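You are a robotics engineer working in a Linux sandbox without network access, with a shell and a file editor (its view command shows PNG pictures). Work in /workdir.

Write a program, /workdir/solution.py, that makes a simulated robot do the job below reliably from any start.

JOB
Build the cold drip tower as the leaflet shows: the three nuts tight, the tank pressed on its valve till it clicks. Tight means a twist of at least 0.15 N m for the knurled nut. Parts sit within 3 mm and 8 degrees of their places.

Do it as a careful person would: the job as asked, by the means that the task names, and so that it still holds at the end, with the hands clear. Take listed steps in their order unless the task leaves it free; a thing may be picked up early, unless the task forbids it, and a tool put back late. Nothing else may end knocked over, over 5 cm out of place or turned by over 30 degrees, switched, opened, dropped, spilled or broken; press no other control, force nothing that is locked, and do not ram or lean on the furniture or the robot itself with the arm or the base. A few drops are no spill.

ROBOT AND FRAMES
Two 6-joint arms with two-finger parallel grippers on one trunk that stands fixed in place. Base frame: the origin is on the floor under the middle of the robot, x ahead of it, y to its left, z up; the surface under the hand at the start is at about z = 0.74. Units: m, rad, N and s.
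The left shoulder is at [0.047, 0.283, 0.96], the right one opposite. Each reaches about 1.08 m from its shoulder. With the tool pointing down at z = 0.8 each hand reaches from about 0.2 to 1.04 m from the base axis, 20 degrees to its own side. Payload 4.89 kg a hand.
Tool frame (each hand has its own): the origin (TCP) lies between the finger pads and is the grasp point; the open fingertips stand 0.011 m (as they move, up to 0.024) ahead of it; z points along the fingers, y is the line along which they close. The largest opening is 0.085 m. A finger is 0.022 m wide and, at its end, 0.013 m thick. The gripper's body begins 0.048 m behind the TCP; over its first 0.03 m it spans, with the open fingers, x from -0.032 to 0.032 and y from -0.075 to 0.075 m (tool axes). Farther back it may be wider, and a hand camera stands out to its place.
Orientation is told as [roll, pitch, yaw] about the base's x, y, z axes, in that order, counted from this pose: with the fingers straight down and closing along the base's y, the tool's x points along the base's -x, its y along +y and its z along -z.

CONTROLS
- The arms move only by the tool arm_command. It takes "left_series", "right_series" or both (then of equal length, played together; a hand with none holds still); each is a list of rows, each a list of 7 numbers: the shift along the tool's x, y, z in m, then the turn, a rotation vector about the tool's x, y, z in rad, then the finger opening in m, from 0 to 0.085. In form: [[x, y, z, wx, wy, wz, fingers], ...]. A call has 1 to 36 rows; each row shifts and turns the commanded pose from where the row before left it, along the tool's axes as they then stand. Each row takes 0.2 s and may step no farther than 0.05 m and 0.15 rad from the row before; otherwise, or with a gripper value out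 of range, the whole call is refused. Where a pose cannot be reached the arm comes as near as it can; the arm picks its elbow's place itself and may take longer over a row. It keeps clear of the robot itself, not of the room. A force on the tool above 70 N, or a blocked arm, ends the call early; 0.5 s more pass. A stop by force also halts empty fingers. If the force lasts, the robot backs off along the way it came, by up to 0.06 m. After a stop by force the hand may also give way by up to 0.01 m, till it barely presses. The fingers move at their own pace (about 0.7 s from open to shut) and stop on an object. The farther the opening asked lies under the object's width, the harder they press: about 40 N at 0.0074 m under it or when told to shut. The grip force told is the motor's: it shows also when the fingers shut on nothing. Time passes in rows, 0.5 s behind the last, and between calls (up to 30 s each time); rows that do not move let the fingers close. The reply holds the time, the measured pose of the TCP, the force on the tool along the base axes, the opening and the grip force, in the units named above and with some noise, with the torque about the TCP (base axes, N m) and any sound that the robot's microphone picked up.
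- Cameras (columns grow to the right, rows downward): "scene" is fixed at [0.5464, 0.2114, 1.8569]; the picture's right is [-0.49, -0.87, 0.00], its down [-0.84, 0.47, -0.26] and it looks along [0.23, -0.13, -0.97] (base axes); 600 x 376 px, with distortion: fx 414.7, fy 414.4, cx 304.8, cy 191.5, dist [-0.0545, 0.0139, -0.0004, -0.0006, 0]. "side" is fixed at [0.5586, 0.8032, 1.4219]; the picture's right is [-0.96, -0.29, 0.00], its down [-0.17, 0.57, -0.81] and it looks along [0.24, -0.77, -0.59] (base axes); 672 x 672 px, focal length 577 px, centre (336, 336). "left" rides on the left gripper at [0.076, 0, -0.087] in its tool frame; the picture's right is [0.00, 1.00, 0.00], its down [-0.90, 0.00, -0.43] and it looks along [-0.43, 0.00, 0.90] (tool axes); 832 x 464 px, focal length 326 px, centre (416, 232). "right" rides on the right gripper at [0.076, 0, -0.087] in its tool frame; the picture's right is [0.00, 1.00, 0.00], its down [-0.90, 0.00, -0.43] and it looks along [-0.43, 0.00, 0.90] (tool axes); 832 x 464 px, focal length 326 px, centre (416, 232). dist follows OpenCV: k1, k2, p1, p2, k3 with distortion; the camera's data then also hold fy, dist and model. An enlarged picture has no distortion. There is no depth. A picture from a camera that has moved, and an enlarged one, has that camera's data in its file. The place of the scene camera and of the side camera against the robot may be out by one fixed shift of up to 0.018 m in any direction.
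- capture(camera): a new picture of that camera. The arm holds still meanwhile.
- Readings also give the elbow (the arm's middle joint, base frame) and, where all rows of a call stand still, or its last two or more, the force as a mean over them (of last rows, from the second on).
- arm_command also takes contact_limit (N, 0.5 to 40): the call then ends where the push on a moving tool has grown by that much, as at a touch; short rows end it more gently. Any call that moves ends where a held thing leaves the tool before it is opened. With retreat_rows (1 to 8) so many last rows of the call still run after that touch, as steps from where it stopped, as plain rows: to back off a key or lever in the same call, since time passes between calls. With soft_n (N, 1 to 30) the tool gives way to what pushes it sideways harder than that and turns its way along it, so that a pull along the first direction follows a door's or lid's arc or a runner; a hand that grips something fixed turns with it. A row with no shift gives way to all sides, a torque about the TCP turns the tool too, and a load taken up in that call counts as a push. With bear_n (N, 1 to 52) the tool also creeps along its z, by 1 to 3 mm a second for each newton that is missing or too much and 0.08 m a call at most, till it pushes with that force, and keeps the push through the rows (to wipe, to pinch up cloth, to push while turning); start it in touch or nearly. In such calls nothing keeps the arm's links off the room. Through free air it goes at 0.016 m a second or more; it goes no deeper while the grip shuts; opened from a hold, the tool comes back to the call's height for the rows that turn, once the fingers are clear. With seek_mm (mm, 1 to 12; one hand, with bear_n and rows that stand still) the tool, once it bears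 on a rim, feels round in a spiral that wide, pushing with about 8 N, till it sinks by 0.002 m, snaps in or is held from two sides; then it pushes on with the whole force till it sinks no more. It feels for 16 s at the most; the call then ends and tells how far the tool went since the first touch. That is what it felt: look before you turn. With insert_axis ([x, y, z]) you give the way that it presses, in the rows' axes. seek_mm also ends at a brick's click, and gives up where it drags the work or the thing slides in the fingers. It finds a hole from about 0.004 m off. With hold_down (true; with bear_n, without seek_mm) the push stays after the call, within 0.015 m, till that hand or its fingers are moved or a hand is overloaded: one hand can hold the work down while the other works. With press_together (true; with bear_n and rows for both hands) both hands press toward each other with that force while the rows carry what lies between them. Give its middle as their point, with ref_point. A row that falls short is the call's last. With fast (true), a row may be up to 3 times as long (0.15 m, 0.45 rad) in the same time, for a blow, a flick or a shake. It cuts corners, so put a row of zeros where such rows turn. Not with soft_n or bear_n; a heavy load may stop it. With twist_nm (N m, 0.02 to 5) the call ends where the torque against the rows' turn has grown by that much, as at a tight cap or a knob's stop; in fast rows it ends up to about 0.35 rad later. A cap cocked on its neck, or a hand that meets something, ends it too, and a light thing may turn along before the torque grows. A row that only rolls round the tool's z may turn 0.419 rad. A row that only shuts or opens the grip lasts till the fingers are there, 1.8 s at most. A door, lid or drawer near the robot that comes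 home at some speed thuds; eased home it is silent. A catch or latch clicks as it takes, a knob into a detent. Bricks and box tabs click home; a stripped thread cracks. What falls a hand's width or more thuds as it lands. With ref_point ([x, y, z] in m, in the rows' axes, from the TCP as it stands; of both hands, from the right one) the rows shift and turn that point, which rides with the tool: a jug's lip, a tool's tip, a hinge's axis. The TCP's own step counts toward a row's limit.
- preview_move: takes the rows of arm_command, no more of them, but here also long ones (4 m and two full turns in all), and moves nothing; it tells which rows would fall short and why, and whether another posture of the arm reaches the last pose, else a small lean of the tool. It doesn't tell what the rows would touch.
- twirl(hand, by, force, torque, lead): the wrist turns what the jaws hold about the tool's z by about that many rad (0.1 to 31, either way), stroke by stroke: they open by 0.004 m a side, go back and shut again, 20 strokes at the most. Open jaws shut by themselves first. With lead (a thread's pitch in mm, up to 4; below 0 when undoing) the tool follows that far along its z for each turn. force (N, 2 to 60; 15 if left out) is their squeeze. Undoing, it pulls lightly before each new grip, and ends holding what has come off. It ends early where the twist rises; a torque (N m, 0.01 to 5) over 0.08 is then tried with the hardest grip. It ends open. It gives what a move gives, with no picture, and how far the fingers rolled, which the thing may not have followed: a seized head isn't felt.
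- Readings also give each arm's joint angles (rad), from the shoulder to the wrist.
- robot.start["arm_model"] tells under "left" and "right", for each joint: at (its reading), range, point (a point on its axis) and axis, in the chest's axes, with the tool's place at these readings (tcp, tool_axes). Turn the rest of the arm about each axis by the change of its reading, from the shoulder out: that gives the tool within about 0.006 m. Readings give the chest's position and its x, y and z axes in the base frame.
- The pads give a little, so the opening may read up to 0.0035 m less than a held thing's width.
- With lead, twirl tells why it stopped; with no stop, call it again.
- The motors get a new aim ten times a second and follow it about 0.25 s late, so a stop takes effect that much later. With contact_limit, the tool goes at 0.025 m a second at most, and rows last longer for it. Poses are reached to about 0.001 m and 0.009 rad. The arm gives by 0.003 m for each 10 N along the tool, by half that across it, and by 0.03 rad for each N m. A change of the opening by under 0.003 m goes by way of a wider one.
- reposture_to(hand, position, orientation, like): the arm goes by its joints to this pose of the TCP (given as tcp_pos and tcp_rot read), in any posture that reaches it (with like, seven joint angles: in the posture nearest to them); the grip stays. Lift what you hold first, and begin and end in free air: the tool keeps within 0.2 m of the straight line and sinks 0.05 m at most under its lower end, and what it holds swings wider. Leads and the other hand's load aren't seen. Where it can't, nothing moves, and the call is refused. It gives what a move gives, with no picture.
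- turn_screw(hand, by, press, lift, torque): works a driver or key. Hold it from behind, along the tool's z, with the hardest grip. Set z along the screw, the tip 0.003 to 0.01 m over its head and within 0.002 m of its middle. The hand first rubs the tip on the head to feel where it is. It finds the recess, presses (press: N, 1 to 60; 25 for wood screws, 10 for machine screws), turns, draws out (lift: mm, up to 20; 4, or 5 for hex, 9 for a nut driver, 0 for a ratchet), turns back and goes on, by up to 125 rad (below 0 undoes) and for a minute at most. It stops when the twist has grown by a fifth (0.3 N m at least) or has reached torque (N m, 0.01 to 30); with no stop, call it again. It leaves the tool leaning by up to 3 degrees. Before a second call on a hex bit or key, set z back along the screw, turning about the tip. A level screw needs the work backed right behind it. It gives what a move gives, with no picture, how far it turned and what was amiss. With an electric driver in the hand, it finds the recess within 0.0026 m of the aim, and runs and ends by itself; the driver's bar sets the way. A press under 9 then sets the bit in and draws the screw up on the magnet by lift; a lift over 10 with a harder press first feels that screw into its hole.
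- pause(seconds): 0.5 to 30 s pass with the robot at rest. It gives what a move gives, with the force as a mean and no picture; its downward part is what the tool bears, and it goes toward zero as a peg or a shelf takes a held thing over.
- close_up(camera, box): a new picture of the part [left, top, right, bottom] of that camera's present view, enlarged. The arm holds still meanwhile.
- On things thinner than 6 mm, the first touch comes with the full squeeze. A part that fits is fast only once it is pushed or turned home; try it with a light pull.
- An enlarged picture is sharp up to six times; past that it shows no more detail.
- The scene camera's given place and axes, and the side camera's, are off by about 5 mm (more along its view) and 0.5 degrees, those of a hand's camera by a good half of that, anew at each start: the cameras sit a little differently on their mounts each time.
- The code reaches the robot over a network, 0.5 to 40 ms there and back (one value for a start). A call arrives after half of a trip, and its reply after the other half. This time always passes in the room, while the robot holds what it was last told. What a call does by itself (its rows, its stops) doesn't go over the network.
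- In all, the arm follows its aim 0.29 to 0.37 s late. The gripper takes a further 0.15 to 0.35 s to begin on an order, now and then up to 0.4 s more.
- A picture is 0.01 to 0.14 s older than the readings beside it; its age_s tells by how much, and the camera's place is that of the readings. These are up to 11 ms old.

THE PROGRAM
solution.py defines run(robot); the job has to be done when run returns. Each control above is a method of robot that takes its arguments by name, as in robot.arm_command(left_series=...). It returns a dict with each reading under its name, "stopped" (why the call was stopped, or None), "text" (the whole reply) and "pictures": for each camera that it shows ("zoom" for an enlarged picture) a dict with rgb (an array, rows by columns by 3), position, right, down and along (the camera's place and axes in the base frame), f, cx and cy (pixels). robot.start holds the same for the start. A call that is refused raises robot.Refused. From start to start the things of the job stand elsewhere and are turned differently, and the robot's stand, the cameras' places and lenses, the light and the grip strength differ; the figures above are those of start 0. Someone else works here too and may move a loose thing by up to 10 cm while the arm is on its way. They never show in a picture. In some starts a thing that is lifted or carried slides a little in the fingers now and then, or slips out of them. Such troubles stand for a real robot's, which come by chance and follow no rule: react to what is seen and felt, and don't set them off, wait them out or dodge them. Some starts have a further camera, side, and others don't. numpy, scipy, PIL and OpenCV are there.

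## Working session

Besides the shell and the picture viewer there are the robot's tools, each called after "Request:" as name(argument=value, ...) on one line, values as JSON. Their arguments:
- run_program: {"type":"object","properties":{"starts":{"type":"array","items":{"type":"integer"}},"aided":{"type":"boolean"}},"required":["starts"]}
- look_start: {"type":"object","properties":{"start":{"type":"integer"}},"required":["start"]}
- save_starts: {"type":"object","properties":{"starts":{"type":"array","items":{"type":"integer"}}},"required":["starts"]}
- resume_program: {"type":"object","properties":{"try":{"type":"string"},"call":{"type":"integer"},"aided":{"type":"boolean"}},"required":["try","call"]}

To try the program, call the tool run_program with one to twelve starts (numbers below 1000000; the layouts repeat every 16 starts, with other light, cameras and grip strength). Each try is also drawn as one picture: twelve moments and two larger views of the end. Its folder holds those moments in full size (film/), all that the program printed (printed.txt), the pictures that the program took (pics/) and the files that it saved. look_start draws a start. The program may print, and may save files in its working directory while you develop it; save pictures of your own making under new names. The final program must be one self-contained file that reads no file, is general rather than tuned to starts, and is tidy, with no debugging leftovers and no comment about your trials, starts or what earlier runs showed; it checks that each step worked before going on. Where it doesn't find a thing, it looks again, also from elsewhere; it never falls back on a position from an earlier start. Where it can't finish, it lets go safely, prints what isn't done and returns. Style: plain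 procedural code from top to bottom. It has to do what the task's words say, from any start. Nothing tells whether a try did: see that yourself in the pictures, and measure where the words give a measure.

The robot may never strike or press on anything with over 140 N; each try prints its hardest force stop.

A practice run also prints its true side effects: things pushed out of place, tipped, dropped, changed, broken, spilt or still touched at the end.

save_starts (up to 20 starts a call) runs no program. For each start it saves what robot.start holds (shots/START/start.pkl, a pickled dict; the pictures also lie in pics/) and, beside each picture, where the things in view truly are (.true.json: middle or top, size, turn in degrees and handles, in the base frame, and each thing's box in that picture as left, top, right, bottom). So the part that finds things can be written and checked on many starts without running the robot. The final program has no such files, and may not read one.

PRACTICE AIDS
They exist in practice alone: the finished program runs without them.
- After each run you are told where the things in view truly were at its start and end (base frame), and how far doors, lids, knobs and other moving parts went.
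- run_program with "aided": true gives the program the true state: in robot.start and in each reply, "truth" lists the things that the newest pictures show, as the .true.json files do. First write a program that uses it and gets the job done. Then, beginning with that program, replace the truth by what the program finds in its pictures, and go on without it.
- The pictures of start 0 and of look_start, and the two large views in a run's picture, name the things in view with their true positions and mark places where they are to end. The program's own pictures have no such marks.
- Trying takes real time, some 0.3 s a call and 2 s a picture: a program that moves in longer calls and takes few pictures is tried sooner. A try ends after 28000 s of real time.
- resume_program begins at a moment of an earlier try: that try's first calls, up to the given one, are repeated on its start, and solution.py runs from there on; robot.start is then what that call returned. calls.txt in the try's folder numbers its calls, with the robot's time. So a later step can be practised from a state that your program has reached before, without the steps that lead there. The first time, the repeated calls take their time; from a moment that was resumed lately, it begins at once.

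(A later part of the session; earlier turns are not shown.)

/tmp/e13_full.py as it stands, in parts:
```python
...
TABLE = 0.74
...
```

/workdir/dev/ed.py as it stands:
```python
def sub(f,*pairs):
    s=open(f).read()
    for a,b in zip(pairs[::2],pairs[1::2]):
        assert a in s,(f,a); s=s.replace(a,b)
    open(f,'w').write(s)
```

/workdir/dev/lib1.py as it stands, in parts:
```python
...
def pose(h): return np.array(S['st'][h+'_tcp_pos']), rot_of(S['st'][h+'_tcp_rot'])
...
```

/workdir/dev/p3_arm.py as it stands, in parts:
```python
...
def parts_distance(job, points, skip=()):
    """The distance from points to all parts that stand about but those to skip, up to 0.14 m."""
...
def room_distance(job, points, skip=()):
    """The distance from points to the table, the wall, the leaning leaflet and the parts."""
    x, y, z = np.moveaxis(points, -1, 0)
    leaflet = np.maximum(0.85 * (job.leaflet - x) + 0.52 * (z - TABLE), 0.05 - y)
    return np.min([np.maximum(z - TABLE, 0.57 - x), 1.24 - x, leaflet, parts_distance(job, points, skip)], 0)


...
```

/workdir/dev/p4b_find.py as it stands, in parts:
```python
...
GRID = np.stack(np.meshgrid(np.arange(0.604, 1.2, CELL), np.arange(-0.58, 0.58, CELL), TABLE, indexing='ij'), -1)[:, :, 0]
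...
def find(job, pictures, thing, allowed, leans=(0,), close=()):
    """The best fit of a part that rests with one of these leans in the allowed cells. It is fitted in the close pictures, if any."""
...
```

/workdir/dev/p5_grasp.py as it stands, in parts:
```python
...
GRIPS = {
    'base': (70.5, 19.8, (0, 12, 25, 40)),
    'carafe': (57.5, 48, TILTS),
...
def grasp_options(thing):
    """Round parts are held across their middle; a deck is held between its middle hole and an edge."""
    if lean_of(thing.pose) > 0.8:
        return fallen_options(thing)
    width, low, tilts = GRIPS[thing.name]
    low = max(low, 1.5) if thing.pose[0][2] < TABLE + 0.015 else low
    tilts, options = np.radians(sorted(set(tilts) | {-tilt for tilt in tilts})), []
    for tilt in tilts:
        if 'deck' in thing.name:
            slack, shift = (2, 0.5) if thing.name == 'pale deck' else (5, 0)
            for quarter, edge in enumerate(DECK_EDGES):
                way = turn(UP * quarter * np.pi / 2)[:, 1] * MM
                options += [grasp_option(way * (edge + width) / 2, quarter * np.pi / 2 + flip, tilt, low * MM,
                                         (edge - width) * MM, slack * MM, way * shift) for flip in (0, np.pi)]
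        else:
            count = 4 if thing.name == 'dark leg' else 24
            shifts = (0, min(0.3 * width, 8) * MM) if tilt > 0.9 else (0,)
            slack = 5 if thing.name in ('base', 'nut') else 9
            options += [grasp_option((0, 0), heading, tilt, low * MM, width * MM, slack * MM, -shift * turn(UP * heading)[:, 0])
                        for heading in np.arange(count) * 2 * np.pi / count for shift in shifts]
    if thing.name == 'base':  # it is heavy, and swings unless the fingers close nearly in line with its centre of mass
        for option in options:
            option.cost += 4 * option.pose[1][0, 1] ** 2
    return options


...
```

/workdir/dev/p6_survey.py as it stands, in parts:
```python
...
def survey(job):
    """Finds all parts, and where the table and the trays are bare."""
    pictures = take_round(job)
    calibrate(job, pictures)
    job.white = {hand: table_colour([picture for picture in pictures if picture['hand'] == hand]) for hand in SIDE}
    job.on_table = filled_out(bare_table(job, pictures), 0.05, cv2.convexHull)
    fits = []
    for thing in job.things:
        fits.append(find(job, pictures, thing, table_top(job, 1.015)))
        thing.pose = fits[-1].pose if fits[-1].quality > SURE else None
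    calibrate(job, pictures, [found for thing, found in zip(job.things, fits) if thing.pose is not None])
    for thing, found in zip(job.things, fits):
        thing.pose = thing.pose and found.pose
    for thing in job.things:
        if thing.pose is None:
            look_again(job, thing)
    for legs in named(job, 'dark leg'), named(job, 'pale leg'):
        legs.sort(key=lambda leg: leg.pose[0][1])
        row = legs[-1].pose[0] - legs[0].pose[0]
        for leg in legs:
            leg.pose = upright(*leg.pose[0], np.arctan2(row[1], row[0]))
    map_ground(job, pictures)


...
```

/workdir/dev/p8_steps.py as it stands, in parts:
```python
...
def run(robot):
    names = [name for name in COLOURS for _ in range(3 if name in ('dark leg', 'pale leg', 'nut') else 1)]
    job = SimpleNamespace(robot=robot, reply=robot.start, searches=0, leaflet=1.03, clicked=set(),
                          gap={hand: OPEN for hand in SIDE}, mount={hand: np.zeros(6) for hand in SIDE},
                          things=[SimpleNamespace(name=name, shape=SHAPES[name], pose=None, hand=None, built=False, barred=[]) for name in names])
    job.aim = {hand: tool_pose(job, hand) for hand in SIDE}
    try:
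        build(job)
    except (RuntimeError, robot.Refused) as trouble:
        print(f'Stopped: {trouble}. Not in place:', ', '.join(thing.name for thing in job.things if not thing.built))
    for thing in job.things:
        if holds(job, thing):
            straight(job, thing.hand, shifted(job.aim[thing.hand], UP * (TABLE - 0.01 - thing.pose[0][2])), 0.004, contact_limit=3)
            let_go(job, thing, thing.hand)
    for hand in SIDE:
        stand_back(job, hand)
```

```bash
cd /workdir/dev; cat p1_shapes.py p2_fit.py; cat lg.sh ed.py tools.py
```

```text
# ---------------------------------------------------------------- the parts, as stacks of prisms (sizes in mm)

SOLID, HOLE = 0, 1


def slab(half_x, half_y, corner, z0, z1, at=(0, 0), kind=SOLID):
    return (kind,) + tuple(v * MM for v in (at[0], at[1], half_x, half_y, corner, z0, z1))


def disc(radius, z0, z1, at=(0, 0), kind=SOLID):
    return slab(radius, radius, radius, z0, z1, at, kind)


POSTS = [(0, 56.1), (-52.2, -20), (52.2, -20)]
SHAPES = {
    'base': [slab(75, 67.5, 14, 2, 20, (0, 15.5)), disc(35.1, 20, 26.2), disc(30.9, 20, 26.2, kind=HOLE)]
    + [slab(4.9, 4.9, 0.3, 20, 32.6, at) for at in POSTS] + [slab(3.5, 3.5, 0.3, 34, 34, at) for at in POSTS],
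    'carafe': [disc(29, 1.2, 76), disc(29.1, 52, 68), disc(26, 4, 76, kind=HOLE)],
    'dark leg': [disc(10, 0, 100), slab(5, 5, 0.3, 100, 122.6), slab(3.7, 3.7, 0.3, 124, 124)],
    'dark deck': [slab(69, 56, 11, 0, 10, (0, 17.1)), disc(23.55, 0, 10, kind=HOLE)]
    + [slab(5.5, 5.5, 0.2, 0, 10, at, HOLE) for at in POSTS],
    'cup': [disc(22.9, 0.5, 66), disc(28, 24.3, 29.3), disc(20.2, 4, 66, kind=HOLE)],
    'sieve': [disc(18.8, 0, 3.1), disc(2, 3.1, 41.7), disc(6, 41.7, 53.5)],
    'plate': [disc(18.8, 0, 5.6), disc(24.6, 5.6, 8.4), disc(6.9, 8.4, 22.2)],
    'pale leg': [disc(10, 0, 85), disc(2.9, 85, 105.5), disc(2, 107, 107)],
    'pale deck': [slab(69, 56, 11, 0, 10, (0, 17.1)), disc(8.3, 0, 10, kind=HOLE)]
    + [disc(3.8, 0, 10, at, HOLE) for at in POSTS],
    'nut': [disc(8.3, 0, 5.8), disc(12, 5.8, 16), disc(3.6, 16, 16, kind=HOLE)],
    'valve': [disc(2, 0, 0), disc(7.7, 5, 20.4), disc(15.9, 20.4, 31.8), disc(6.9, 31.8, 41.4)],
    'tank': [disc(19, 0, 14), disc(29, 14, 78.5), disc(26, 17, 78.5, kind=HOLE)],
    'lid': [disc(24, 0, 5.8), disc(29.7, 5.8, 8.7), disc(6.9, 8.7, 22.5)],
}
ANGULAR = ('base', 'dark deck', 'pale deck', 'dark leg')


def prism_distance(prism, points):
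    """Signed distance from points to one prism, in the frame of its part."""
    _, x, y, half_x, half_y, corner, z0, z1 = prism
    dx = np.abs(points[..., 0] - x) - (half_x - corner)
    dy = np.abs(points[..., 1] - y) - (half_y - corner)
    side = np.hypot(np.maximum(dx, 0), np.maximum(dy, 0)) + np.minimum(np.maximum(dx, dy), 0) - corner
    end = np.maximum(z0 - points[..., 2], points[..., 2] - z1)
    return np.hypot(np.maximum(side, 0), np.maximum(end, 0)) + np.minimum(np.maximum(side, end), 0)


def perimeter(prism):
    _, x, y, half_x, half_y, corner, _, _ = prism
    angle = (np.arange(97) + 0.5) * np.pi / 48
    way = np.stack([np.cos(angle), np.sin(angle)], 1)
    return np.sign(way) * [half_x - corner, half_y - corner] + corner * way + [x, y]


def outline(prism):
    """Evenly spaced points round a prism, and the tangents there."""
    line = perimeter(prism)
    along = np.concatenate([[0], np.cumsum(np.linalg.norm(np.diff(line, axis=0), axis=1))])
    count = int(along[-1] / np.clip(along[-1] / 60, 1.5 * MM, 4 * MM))
    at = (np.arange(count) + 0.5) * along[-1] / count
    ahead, behind = (np.stack([np.interp(at + step, along, line[:, k]) for k in (0, 1)], 1) for step in (0.3 * MM, -0.3 * MM))
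    return (ahead + behind) / 2, unit(ahead - behind)


def model_edges(shape, eye):
    """Points and tangents on the rims of a shape and on its side outlines as seen from the eye."""
    points, tangents = [], []
    for prism in shape:
        kind, x, y, _, _, _, z0, z1 = prism
        rim, way = outline(prism)
        for z in {z0, z1}:
            points.append(np.column_stack([rim, np.full(len(rim), z)]))
            tangents.append(np.column_stack([way, np.zeros(len(rim))]))
        if kind != HOLE and z1 - z0 > 3 * MM and prism_distance(prism, np.array([eye[0], eye[1], z0 + MM])) > 5 * MM:
            line = perimeter(prism)
            bearing = wrap(np.arctan2(line[:, 1] - eye[1], line[:, 0] - eye[0]) - np.arctan2(y - eye[1], x - eye[0]))
            heights = np.arange(z0 + MM, z1 - 0.5 * MM, np.clip((z1 - z0) / 12, MM, 3 * MM))
            for corner in line[[bearing.argmin(), bearing.argmax()]]:
                points.append(np.column_stack([np.tile(corner, (len(heights), 1)), heights]))
                tangents.append(np.tile(UP, (len(heights), 1)))
    return np.vstack(points), np.vstack(tangents)


def bounds(shape):
    """A box round a shape."""
    return (SOLID, 0, 0, max(abs(p[1]) + p[3] for p in shape), max(abs(p[2]) + p[4] for p in shape), 0,
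            min(p[6] for p in shape), max(p[7] for p in shape))


def middle_of(thing):
    return UP * bounds(thing.shape)[7] / 2


def resting(thing, lean, yaw):
    """The pose of a part that rests with this lean on a floor through the origin."""
    height = max(prism[3] * np.sin(lean) - z * np.cos(lean) for prism in thing.shape for z in prism[6:])
    return UP * height, turn(UP * yaw) @ turn([0, lean, 0])


def box_crossing(prism, points, rays):
    """At what shares of their lengths the rays from the points enter and leave the box round a prism."""
    _, x, y, half_x, half_y, _, z0, z1 = prism
    ends = (np.array([[[x - half_x, y - half_y, z0]], [[x + half_x, y + half_y, z1]]]) - points) / (rays + 1e-12)
    return np.maximum(ends.min(0).max(1), 0.003), np.minimum(ends.max(0).min(1), 1)


def hidden(points, eye, shape, pose):
    """Which of the points the shape hides from the eye."""
    points, eye = placed(inverse(pose), points), placed(inverse(pose), eye)
    rays, result = eye - points, np.zeros(len(points), bool)
    if np.less(*box_crossing(bounds(shape), points, rays)).any():
        for k, prism in enumerate(shape):
            enter, leave = box_crossing(prism, points, rays)
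            through = (enter < leave) & ~result
            if prism[0] == SOLID and through.any():
                samples = points[through, None] + rays[through, None] * np.linspace(enter[through], leave[through], 12).T[..., None]
                inside = prism_distance(prism, samples) < -0.1 * MM
                for hole in shape[k:]:
                    if hole[0] == HOLE:
                        inside &= prism_distance(hole, samples) > 0.1 * MM
                result[through] = inside.any(1)
    return result

# ---------------------------------------------------------------- fitting a shape to the edges in pictures

PROFILE = np.linspace(-1, 1, 61)


def on_mount(pose, error):
    """A camera's pose, corrected for how it sits on its mount."""
    return chain(pose, (error[:3], turn(error[3:])))


def project(picture, points):
    local = placed(inverse(picture['camera']), points)
    pixels = local[..., :2] / np.maximum(local[..., 2:], 1e-3) * picture['f'] + [picture['cx'] - 0.5, picture['cy'] - 0.5]
    return pixels.astype(np.float32)


def in_view(picture, points, blockers):
    height, width = picture['image'].shape[:2]
    pixels = project(picture, points)
    seen = ((pixels > 4) & (pixels < [width - 5, height - 5])).all(1)
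    for shape, pose in blockers:
        if seen.any():
            seen[seen] = ~hidden(points[seen], picture['camera'][0], shape, pose)
    return seen


def sample(image, pixels):
    return cv2.remap(image, pixels[..., 0], pixels[..., 1], cv2.INTER_LINEAR, borderMode=cv2.BORDER_REPLICATE)


def visible_edges(picture, shape, pose, others):
    """The shape's edge points that this picture shows, with their tangents, in the shape's frame."""
    eye = picture['camera'][0]
    points, tangents = model_edges(shape, placed(inverse(pose), eye))
    seen = in_view(picture, placed(pose, points), [(shape, pose)] + list(others) + picture['hands'])
    seen &= np.linalg.norm(np.cross(unit(placed(pose, points) - eye), tangents @ pose[1].T), axis=1) > 0.2
    return points[seen], tangents[seen]


def edge_profiles(picture, edges, pose, span):
    """For each edge point: its place, its normal across the view, and the edge strength along that normal."""
    points, tangents = placed(pose, edges[0]), edges[1] @ pose[1].T
    rays = points - picture['camera'][0]
    normals = unit(np.cross(rays, tangents))
    pixel = np.linalg.norm(rays, axis=1).mean() / picture['f']
    centre = project(picture, points)
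    across = (project(picture, points + normals * MM) - centre)[:, None] / MM
    along = unit(project(picture, points + tangents * MM) - centre)[:, None]
    line = centre[:, None] + across * (PROFILE * span).astype(np.float32)[:, None]
    half = across * np.float32(max(0.8 * pixel, span / 40))
    stride = np.float32(np.clip(0.5 * MM / pixel, 0.8, 2))
    one, two = (sum(sample(picture['image'], line + sign * half + along * (k * stride)) for k in (-1, 0, 1)) / 3 + 10
                for sign in (1, -1))
    change = (one - two) / ndimage.uniform_filter1d(one + two, 1 + 2 * int(200 * pixel / span), axis=1)
    grey = change.mean(2)
    strength = np.sqrt(grey ** 2 + 4 * ((change - grey[..., None]) ** 2).sum(2))
    return points, normals, strength / (strength + 0.06)


def edge_offsets(strength, span, width):
    """The offset of the best edge near each model point, and how much it counts."""
    peak = (strength[:, 1:-1] >= strength[:, :-2]) & (strength[:, 1:-1] > strength[:, 2:])
    worth = peak * np.maximum(strength[:, 1:-1] - 0.2, 0) * np.exp(-0.5 * (PROFILE[1:-1] * span / width) ** 2)
    best, rows = worth.argmax(1) + 1, np.arange(len(strength))
    before, at, after = (strength[rows, best + k] for k in (-1, 0, 1))
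    part = np.clip(0.5 * (before - after) / np.minimum(before - 2 * at + after, -1e-6), -1, 1)
    return (PROFILE[best] + part * (PROFILE[1] - PROFILE[0])) * span, worth.max(1)


def pixel_size(picture, point):
    return np.linalg.norm(point - picture['camera'][0]) / picture['f']


def fit(pictures, shape, pose, spread, others=(), axes=EYE, pivot=None):
    """Moves a shape onto its edges in the pictures.

    spread gives how far it may be off: three shifts and three turns along the given axes, the turns about the pivot.
    The result holds the pose, the share of the edge points that found an edge (quality), and the edges found (marks).
    """
    random = np.random.default_rng(0)
    pivot = pose[0] if pivot is None else pivot
    spread = np.asarray(spread, float)
    basis = (np.kron(np.eye(2), axes) * spread)[:, spread > 0]
    state = np.zeros(basis.shape[1])

    def moved():
        step = basis @ state
        return pivot + step[:3] + turn(step[3:]) @ (pose[0] - pivot), turn(step[3:]) @ pose[1]

    def measure(span):
        parts = [edge_profiles(picture, edges, moved(), span) for picture, edges in views]
        points, normals, strength = (np.concatenate(column) for column in zip(*parts))
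        return points, normals, np.hstack([normals, np.cross(points - pivot - basis[:3] @ state, normals)]) @ basis, strength

    def find_views():
        found = [(picture, visible_edges(picture, shape, moved(), others)) for picture in pictures]
        return [view for view in found if len(view[1][0]) > 8]

    views = find_views()
    if not views:
        return SimpleNamespace(pose=pose, quality=0.0, marks=[])
    fine = max(1.5 * np.mean([pixel_size(picture, pose[0]) for picture, _ in views]), 0.3 * MM)
    doubt, scale = np.percentile(np.linalg.norm(measure(fine)[2], axis=1), 90), 1.0
    while doubt * scale > 0.7 * fine:
        span = 2.5 * doubt * scale + 2 * fine
        _, _, slopes, strength = measure(span)
        strength = strength - ndimage.uniform_filter1d(strength, 21, axis=1)
        rows = np.arange(0, len(slopes), 1 + len(slopes) // 500)[:, None]
        slopes = (slopes[rows[:, 0]] * 30 / span).astype(np.float32)
        trials = random.normal(size=(500 * min(len(state) - 1, 3) + 300, len(state))) * scale
        trials[0] = 0
        for blur in (2.5, 1.8, 1.2, 0.8):
            smooth = ndimage.gaussian_filter1d(strength, blur, axis=1)
            index = np.clip((slopes @ trials.T.astype(np.float32) + 30.5).astype(np.int32), 0, 60)
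            score = smooth[rows, index].mean(0) - 0.002 * ((state + trials) ** 2).sum(1)
            elite = trials[np.argsort(-score)[:20]]
            trials = np.vstack([elite, np.repeat(elite, 15, 0) + random.normal(size=(300, len(state))) * scale * blur / 10])
        state = state + elite[0]
        scale *= 0.35
    views = find_views() or views
    for width in (1.5 * fine, fine, 0.7 * fine, 0.7 * fine):
        points, normals, slopes, strength = measure(3 * fine)
        offsets, weights = edge_offsets(strength, 3 * fine, width)
        weighted = slopes.T * weights / fine ** 2
        state = state + np.linalg.solve(weighted @ slopes + np.eye(len(state)), weighted @ offsets - state)
    marks, first = [], 0
    for picture, (own_points, tangents) in views:
        part, camera = slice(first, first + len(tangents)), inverse(picture['camera'])
        planes = unit(np.cross(placed(camera, points[part] + normals[part] * offsets[part, None]), tangents @ (camera[1] @ moved()[1]).T))
        marks.append((picture, own_points, planes, weights[part]))
        first += len(tangents)
    return SimpleNamespace(pose=moved(), quality=((weights > 0.05) & (np.abs(offsets) < 0.7 * fine)).mean(), marks=marks)


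def adjust(fits, spreads, mount_spread):
    """Makes the fits of several things agree in all pictures, by small moves of the things and of both cameras' mounts.

    The fits get their new poses. Returns each mount's correction.
    """
    spread = np.concatenate([mount_spread, mount_spread] + list(spreads)) + 1e-7
    state = np.zeros(len(spread))
    for loose in (30, 10, 4, 2, 1, 1):
        matrix, vector = np.diag(spread ** -2.0), -state / spread ** 2
        for k, found in enumerate(fits):
            step = state[12 + 6 * k:18 + 6 * k]
            for picture, own_points, planes, weights in found.marks:
                first = 6 * (picture['hand'] == 'right')
                camera = on_mount(picture['camera'], state[first:first + 6])
                arms = own_points @ (turn(step[3:]) @ found.pose[1]).T
                local, normals = placed(inverse(camera), arms + found.pose[0] + step[:3]), planes @ camera[1].T
                slopes = np.hstack([-planes, -np.cross(local, planes), normals, np.cross(arms, normals)])
                errors, pixel = (local * planes).sum(1), pixel_size(picture, found.pose[0])
                trust = weights / (1 + (errors / (loose * pixel)) ** 2) / (1 + weights.sum() / 30) / (pixel ** 2 / 4 + (0.15 * MM) ** 2)
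                index = np.r_[first:first + 6, 12 + 6 * k:18 + 6 * k]
                matrix[np.ix_(index, index)] += slopes.T * trust @ slopes
                vector[index] -= slopes.T @ (trust * errors)
        state += np.linalg.solve(matrix, vector)
    for found, step in zip(fits, state[12:].reshape(-1, 6)):
        found.pose = found.pose[0] + step[:3], turn(step[3:]) @ found.pose[1]
    return {'left': state[:6], 'right': state[6:12]}


#!/bin/bash
# lg.sh run [from-pattern] [lines]
f=/workdir/runs/$1/log.txt
sed 's/ True / /; s/\[-0\.0/[0.0/g; s/ -0\.0/ 0.0/g; s/stopped in row [0-9]* ([a-z]* hand): //; s/; the commanded pose[^"]*//; s/the force on the tool changed by as much as was asked/contact/' $f | grep -A${3:-400} -m1 "${2:-SURVEY}" | cut -c1-${4:-200}
def sub(f,*pairs):
    s=open(f).read()
    for a,b in zip(pairs[::2],pairs[1::2]):
        assert a in s,(f,a); s=s.replace(a,b)
    open(f,'w').write(s)
import sys,json,glob,pickle,os
from PIL import Image
for f in sorted(glob.glob('/workdir/dev/p[0-8]*_*.py')): exec(open(f).read())
def loadpic(png,mount=None,hand=None):
    d=json.load(open(png[:-4]+'.json')); rgb=np.array(Image.open(png).convert('RGB'))
    R=Rotation.from_matrix(np.array([d['right'],d['down'],d['along']]).T).as_matrix()
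    return dict(pose=(np.array(d['position']),R),camera=on_mount((np.array(d['position']),R),np.zeros(6) if mount is None else mount),f=d['f'],cx=d['cx'],cy=d['cy'],mount=np.zeros(6) if mount is None else mount,rgb=rgb,image=cv2.GaussianBlur(rgb.astype(np.float32),(0,0),0.7),hands=[(hand_shape(OPEN),chain((np.array(d['position']),R),inverse(CAMERA)))],hand=hand or ('left' if 'left' in png else 'right'))
def draw(pic,items,others=(),up=1):
    im=(255*(pic['rgb']/255.)**0.7).astype(np.uint8)
    im=cv2.resize(im,None,fx=up,fy=up,interpolation=cv2.INTER_CUBIC)
    for k,(shape,pose) in enumerate(items):
        pts=visible_edges(pic,shape,pose,list(others)+[it for j,it in enumerate(items) if j!=k])[0]
        if len(pts)==0: continue
        for u,v in (project(pic,placed(pose,pts))+0.5)*up-0.5:
            cv2.circle(im,(int(u*16),int(v*16)),14,[(0,255,255),(255,0,255),(0,255,0)][k%3],-1,cv2.LINE_AA,4)
    return im
def crop(im,pic,P,half,up=1):
    u,v=(project(pic,np.array([P]))[0]*up).astype(int)
    big=np.pad(im,((half,half),(half,half),(0,0)))
    u=np.clip(u,0,im.shape[1]); v=np.clip(v,0,im.shape[0])
    return big[v:v+2*half,u:u+2*half][::-1,::-1]
def sheet(ims,cols,out='/workdir/pics/m1.png'):
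    h=max(i.shape[0] for i in ims); w=max(i.shape[1] for i in ims)
    W=np.zeros((h*((len(ims)+cols-1)//cols),w*cols,3),np.uint8)
    for k,i in enumerate(ims): W[(k//cols)*h:(k//cols)*h+i.shape[0],(k%cols)*w:(k%cols)*w+i.shape[1]]=i
    Image.fromarray(W).save(out)
NAMES={'tower base':'base','coffee carafe':'carafe','filter cup':'cup','filter sieve':'sieve','shower plate':'plate','drip valve':'valve','tank lid':'lid','knurled nut':'nut'}
def true_pose(t):
    n=NAMES.get(t['name'],t['name']); yaw=np.radians(t['yaw'])
    off={'base':15.5,'dark deck':17.1,'pale deck':17.1}.get(n,0)*MM
    p=np.array([t['centre'][0],t['centre'][1],t['foot_top_z'][0]])-turn(UP*yaw)@[0,off,0]
    return n,(p,turn(UP*yaw))
def truths(s):
    seen={}
    for f in sorted(glob.glob(f'/workdir/shots/{s%16}/pics/*.true.json')):
        for t in json.load(open(f))['things']: seen[(t['name'],tuple(t['centre']))]=t
    return [true_pose(t) for t in seen.values()]
def refine_shape(name,groups,params,iters=4):
    """groups: list of (pics,pose); params: list of lists of (prism,field) that change together"""
    shape=[list(p) for p in SHAPES[name]]; poses=[g[1] for g in groups]
    for it in range(iters):
        A=[];b=[];w=[]; n=len(params); G=len(groups)
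        for gi,(pics,_) in enumerate(groups):
            pose=poses[gi]
            for pic in pics:
                eye=pic['camera'][0]; le=placed(inverse(pose),eye)
                pts,tan=model_edges(shape,le); own=np.concatenate([[k]*len(model_edges([p],le)[0]) for k,p in enumerate(shape)])
                seen=in_view(pic,placed(pose,pts),[(shape,pose)]+pic['hands'])
                if seen.sum()<5: continue
                pts,tan,own=pts[seen],tan[seen],own[seen]
                width=[0.9,0.6,0.35,0.25,0.25,0.25][it]*MM
                P,N,S=edge_profiles(pic,(pts,tan),pose,3*width); off,wt=edge_offsets(S,3*width,width)
                J=np.zeros((len(P),n+4*G)); Nl=N@pose[1]
                for k,grp in enumerate(params):
                    for (pi,fld) in grp:
                        m=own==pi; pr=shape[pi]
                        if fld=='r':
                            flat=np.abs(tan[:,2])<0.5
                            out=np.where(flat[:,None],np.cross(tan,UP),unit((pts-[pr[1],pr[2],0])*[1,1,0]))
                            J[m,k]+=(out*Nl).sum(1)[m]
                        elif fld in('z0','z1'):
                            z=pr[6 if fld=='z0' else 7]; J[m&(np.abs(pts[:,2]-z)<1e-6),k]+=Nl[m&(np.abs(pts[:,2]-z)<1e-6),2]
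                        elif fld=='x': J[m,k]+=Nl[m,0]*np.sign(pr[1])
                        elif fld=='y': J[m,k]+=Nl[m,1]
                J[:,n+4*gi:n+4*gi+3]=N; J[:,n+4*gi+3]=np.cross(P-pose[0],N)[:,2]
                A.append(J); b.append(off); w.append(wt)
        A=np.vstack(A); b=np.concatenate(b); w=np.concatenate(w)
        reg=np.diag([0.3]*n+[0.01,0.01,0.3,1e-5]*G)
        d=np.linalg.solve((A.T*w)@A+reg,(A.T*w)@b)
        for k,grp in enumerate(params):
            for pi,fld in grp:
                pr=shape[pi]
                if fld=='r': pr[3]+=d[k];pr[4]+=d[k];pr[5]=max(pr[5]+d[k],0.0002) if pr[5]>0.001 else pr[5]
                elif fld=='x': pr[1]+=d[k]*np.sign(pr[1])
                else: pr[{'y':2,'z0':6,'z1':7}[fld]]+=d[k]
        for gi in range(G):
            e=d[n+4*gi:n+4*gi+4]; poses[gi]=(poses[gi][0]+e[:3],turn(UP*e[3])@poses[gi][1])
    print(name,'pose',np.round(poses[0][0],4))
    for p in shape: print('   ',p[0],np.round(np.array(p[1:])*1000,2))
    return shape,poses

def loadrec(run,k):
    r=pickle.load(open(f'/workdir/runs/{run}/rec{k:02d}.pkl','rb'))
    for p in r['pics']: p['rgb']=p['image']; p['image']=p['image'].astype(np.float32)
    return r
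def show(p): return (255*(p['rgb']/255.)**0.7).astype(np.uint8)[::-1,::-1]
def runpic(run,name):
    V=pickle.load(open(f'/workdir/runs/{run}/survey.pkl','rb')); f=f'/workdir/runs/{run}/pics/{name}.png'
    d=json.load(open(f[:-4]+'.json')); hand=('left' if 'left' in name else 'right') if 'zoom' not in name else None
    return V,f
def drawq(pic,found,up=1):
    im=cv2.resize((255*(np.clip(pic['image'],0,255)/255.)**0.7).astype(np.uint8),None,fx=up,fy=up,interpolation=cv2.INTER_CUBIC)
    for f in found:
        for p,own,planes,w in f.marks:
            if p['image'] is not pic['image']: continue
            P=placed(f.pose,own); e=np.abs((placed(inverse(p['camera']),P)*planes).sum(1)); fine=max(1.5*pixel_size(p,f.pose[0]),0.3*MM)
            for (u,v),good in zip((project(pic,P)+0.5)*up-0.5,(w>0.05)&(e<0.7*fine)): cv2.circle(im,(int(u*16),int(v*16)),20,(0,255,0) if good else (255,0,0),-1,cv2.LINE_AA,4)
    return im[::-1,::-1]
def rec(run,k):
    r=pickle.load(open(f'/workdir/runs/{run}/rec{k:03d}.pkl','rb'))
    for p in r['pics']: p['rgb']=cv2.imdecode(p['image'],1); p['image']=p['rgb'].astype(np.float32)
    r['job']=SimpleNamespace(things=[SimpleNamespace(name=n,shape=SHAPES[n],pose=p,hand=h) for n,p,h in r['things']]); r['thing']=r['job'].things[r['index']]
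    return r
def state(run,tag,nth=0):
    n=[int(l.split()[2]) for l in open(f'/workdir/runs/{run}/log.txt') if 'STATE' in l and l.strip().endswith(tag)][nth]
    job=SimpleNamespace(**pickle.load(open(f'/workdir/runs/{run}/state{n:04d}.pkl','rb')))
    job.reply={h+'_finger_gap':job.gap[h] for h in SIDE}
    return job
```

```bash
cd /workdir/dev; cp -r /workdir/dev /workdir/bak4 2>/dev/null; python3 - <<'EOF'
from ed import sub
sub('p3_arm.py',
'''    """The distance from points to the table, the wall, the leaning leaflet and the parts."""
    x, y, z = np.moveaxis(points, -1, 0)
    leaflet = np.maximum(0.85 * (job.leaflet - x) + 0.52 * (z - TABLE), 0.05 - y)
    return np.min([np.maximum(z - TABLE, 0.57 - x), 1.24 - x, leaflet, parts_distance(job, points, skip)], 0)
''',
'''    """The distance from points to the table, the wall, the leaning leaflet, the shelf right of the table, and the parts."""
    x, y, z = np.moveaxis(points, -1, 0)
    leaflet = np.maximum(0.85 * (job.leaflet - x) + 0.52 * (z - TABLE), 0.05 - y)
    shelf = np.max([0.815 - x, y - job.right_edge + 0.005, z - 0.895], 0)
    return np.min([np.maximum(z - TABLE, 0.57 - x), 1.24 - x, leaflet, shelf, parts_distance(job, points, skip)], 0)
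''')
sub('p5_grasp.py',
'''    if thing.name == 'base':  # it is heavy, and swings unless the fingers close nearly in line with its centre of mass
        for option in options:
            option.cost += 4 * option.pose[1][0, 1] ** 2
''',
'''    if thing.name == 'base':  # it is heavy, and hangs steadiest when the fingers close across it at a slant
        for option in options:
            option.cost += 4 * abs(1 - 2 * option.pose[1][0, 1] ** 2)
''',"'base': (70.5, 19.8,","'base': (70.5, 20,")
sub('p6_survey.py',
'''    fits = []
    for thing in job.things:
        fits.append(find(''','''    job.right_edge = GRID[job.on_table][:, 1].min()
    fits = []
    for thing in job.things:
        fits.append(find(''')
sub('p8_steps.py','leaflet=1.03, ','bumps=0, leaflet=1.03, right_edge=-0.48, ')
EOF
grep -h "stopped\|Stopped" /workdir/runs/029_start189/log.txt | cut -c1-220 | sed 's/^ *[0-9]* *//' | sed 's/row [0-9]*/row N/' | cut -c1-120| sort | uniq -c | sort -rn | head -12; cat t17.py; cat t19.py
```

```text
     30 ! right ['stopped in row N (right hand): the force on the tool passed its limit at 70 N (the readings are from after the
     11 ! right ['stopped in row N (right hand): the held thing left the tool; the commanded pose is now the measured one']
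      9 ! travel failed right [520.0 -360.0 1050.0] stopped in row N (right hand): the held thing left the tool; the commanded p
      8 ! right ['stopped in row N (right hand): the force on the tool passed its limit at 72 N (the readings are from after the
      7 ! travel failed right [890.6 -591.9 821.2] stopped in row N (right hand): the force on the tool passed its limit at 70 N
      5 ! travel failed right [890.8 -590.1 822.5] stopped in row N (right hand): the force on the tool passed its limit at 70 N
      5 ! right ['stopped in row N (right hand): the force on the tool passed its limit at 86 N (the readings are from after the
      5 ! right ['stopped in row N (right hand): the force on the tool passed its limit at 80 N (the readings are from after the
      4 ! right ['stopped in row N (right hand): the force on the tool passed its limit at 88 N (the readings are from after the
      4 ! right ['stopped in row N (right hand): the force on the tool passed its limit at 82 N (the readings are from after the
      4 ! right ['stopped in row N (right hand): the force on the tool passed its limit at 78 N (the readings are from after the
      4 ! right ['stopped in row N (right hand): the force on the tool passed its limit at 76 N (the readings are from after the
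# dry run with the survey replaced by stored poses and all fits succeeding
import sys,os,json,glob,pickle
s=int(sys.argv[1]); os.makedirs('/tmp/f_start%d'%s,exist_ok=True); os.chdir('/tmp/f_start%d'%s); open('log.txt','w')
src=open('/workdir/dev/t6.py').read().split('for v in')[0]; exec(src)
V=pickle.load(open(sys.argv[2],'rb')) if len(sys.argv)>2 else None
def survey(job):
    JOB[0]=job
    pics=take_round(job)
    for t,(k,q) in zip(job.things,V['things']): t.pose=q
    job.table_room,job.tray_room=V['table_room'],V['tray_room']; job.rims=V.get('rims',V['table_room']<-1)
def fit(pictures,shape,pose,*a,**k): return SimpleNamespace(pose=pose,quality=0.9,marks=[])
_ac=Fake.arm_command
def ac(s,**k):
    job=JOB[0]
    for h in SIDE:
        rows=k.get(h+'_series')
        if rows and 'contact_limit' in k and STOP[0] is not None: k[h+'_series']=[list(np.array(STOP[0])/36)+[0,0,0,rows[0][6]]]*36
    r=_ac(s,**k)
    for h in SIDE:
        if k.get(h+'_series') and WID[0] and WID[0][0]==h and r[h+'_finger_gap']<WID[0][1]: r[h+'_finger_gap']=WID[0][1]-0.002
    return r
STOP=[None];WID=[None];Fake.arm_command=ac
_pu=pick_up
def pick_up(job,thing,hand,o): WID[0]=(hand,o.width); return _pu(job,thing,hand,o)
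def lower(job,thing,place): straight(job,thing.hand,shifted(job.aim[thing.hand],-UP*(thing.pose[0][2]-seat_of(place)[0][2]))); return 0
_lg=let_go
def let_go(job,thing,h): WID[0]=None; _lg(job,thing,h)
Fake.twirl=lambda s,**k: dict(s.now,text='twist')
run(Fake()); os.system("grep -v 'meas[0-9]\\|lower\\|=> True' log.txt | cut -c1-110")
# dry recovery: python3 dev/t19.py run name nth trials seed
import sys,os,json,glob,pickle
run_,name,nth,N,seed=sys.argv[1],sys.argv[2],int(sys.argv[3]),int(sys.argv[4]),int(sys.argv[5])
sys.argv=['x','%d'%(900+seed)]
exec(open('/workdir/dev/t17.py').read().split('run(Fake())')[0])
def dump_state(*a): pass
def measure(*a): return True
def look(job,hand,*a,**k): return dict(camera=chain(tool_pose(job,hand),CAMERA))
def refit(job,p,t,pose,*a): return SimpleNamespace(pose=pose,quality=0.9,marks=[])
EV=[]
_m=move
def move(job,thing,place):
    r=_m(job,thing,place)
    if r: EV.append('P' if place.supports else ('L' if lean_of(place.pose)>1 else 'U'))
    return r
rng=np.random.default_rng(seed)
def load():
    n=[int(l.split()[2]) for l in open(f'/workdir/runs/{run_}/log.txt') if 'STATE' in l and l.strip().endswith(name)][nth]
    job=SimpleNamespace(**pickle.load(open(f'/workdir/runs/{run_}/state{n:04d}.pkl','rb')))
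    job.robot=Counter(Fake()); job.reply=job.robot.start; job.aim={h:tool_pose(job,h) for h in SIDE}; job.leaflet=1.03; JOB[0]=job
    job.table_room,job.tray_room=job.table_room[-len(GRID):],job.tray_room[-len(GRID):]
    job.rims=getattr(job,'rims',job.table_room<-1)
    for t in job.things: t.shape=SHAPES[t.name]
    return job
for k in range(N):
    job=load(); steps=leaflet_steps(job); thing,place=[s for s in steps if not s[0].built][0]
    while True:
        lean=rng.choice(LYING[thing.name]); yaw=rng.uniform(0,6.28); at=np.array([rng.uniform(0.63,1.0),rng.uniform(-0.45,0.3),TABLE])
        thing.pose=shifted(resting(thing,np.radians(lean),yaw),at)
        if parts_distance(job,points_of(thing),[thing]).min()>0.004 and points_of(thing)[:,0].min()>0.6: break
    EV.clear(); t0=time.process_time(); ok=False; gap=parts_distance(job,points_of(thing),[thing]).min(); d=np.linalg.norm((at-job.site[0])[:2])
    for attempt in range(4):
        if move(job,thing,place): ok=True; break
        if attempt==3 or not set_aside(job,thing): break
    print(thing.name,lean,'%3.0f'%np.degrees(yaw),at[:2].round(2),'gap %.3f site %.2f'%(gap,d),''.join(EV),'OK' if ok else 'FAIL','%.0fs'%(time.process_time()-t0),flush=True)
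```

```bash
cd /workdir/runs; grep -h "travel failed" 02[789]_*/log.txt | sed 's/^ *[0-9]* *//' | sed 's/\[[^]]*\]//; s/row [0-9]*/row N/' | cut -c1-150 | sort | uniq -c | sort -rn | head -20; grep -c "travel failed" 02[789]_*/log.txt | grep -v ":0"
```

```text
     69 ! travel failed right  None
     30 ! travel failed right  stopped in row N (right hand): the force on the tool passed its limit at 70 N (the readings are from after the stop); the comma
     14 ! travel failed right  stopped in row N (right hand): the held thing left the tool; the commanded pose is now the measured one
      8 ! travel failed right  stopped in row N (right hand): the force on the tool passed its limit at 72 N (the readings are from after the stop); the comma
      5 ! travel failed right  stopped in row N (right hand): the force on the tool passed its limit at 86 N (the readings are from after the stop); the comma
      5 ! travel failed right  stopped in row N (right hand): the force on the tool passed its limit at 80 N (the readings are from after the stop); the comma
      5 ! travel failed left  None
      4 ! travel failed right  stopped in row N (right hand): the force on the tool passed its limit at 88 N (the readings are from after the stop); the comma
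      4 ! travel failed right  stopped in row N (right hand): the force on the tool passed its limit at 82 N (the readings are from after the stop); the comma
      4 ! travel failed right  stopped in row N (right hand): the force on the tool passed its limit at 78 N (the readings are from after the stop); the comma
      4 ! travel failed right  stopped in row N (right hand): the force on the tool passed its limit at 76 N (the readings are from after the stop); the comma
      4 ! travel failed right  stopped in row N (right hand): the force on the tool passed its limit at 73 N (the readings are from after the stop); the comma
      3 ! travel failed right  stopped in row N (right hand): the force on the tool passed its limit at 99 N (the readings are from after the stop); the comma
      3 ! travel failed right  stopped in row N (right hand): the force on the tool passed its limit at 87 N (the readings are from after the stop); the comma
      3 ! travel failed right  stopped in row N (right hand): the force on the tool passed its limit at 83 N (the readings are from after the stop); the comma
      3 ! travel failed right  stopped in row N (right hand): the force on the tool passed its limit at 77 N (the readings are from after the stop); the comma
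      3 ! travel failed right  stopped in row N (right hand): the force on the tool passed its limit at 74 N (the readings are from after the stop); the comma
      3 ! travel failed left  stopped in row N (left hand): the held thing left the tool; the commanded pose is now the measured one
      2 ! travel failed right  stopped in row N (right hand): the force on the tool passed its limit at 95 N (the readings are from after the stop); the comma
      2 ! travel failed right  stopped in row N (right hand): the force on the tool passed its limit at 94 N (the readings are from after the stop); the comma
027_start160/log.txt:1
027_start161/log.txt:1
027_start163/log.txt:3
028_start166/log.txt:1
028_start167/log.txt:2
028_start168/log.txt:1
028_start169/log.txt:2
028_start175/log.txt:1
029_start176/log.txt:1
029_start179/log.txt:1
029_start180/log.txt:2
029_start181/log.txt:1
029_start182/log.txt:2
029_start188/log.txt:1
029_start189/log.txt:175
029_start190/log.txt:4
```

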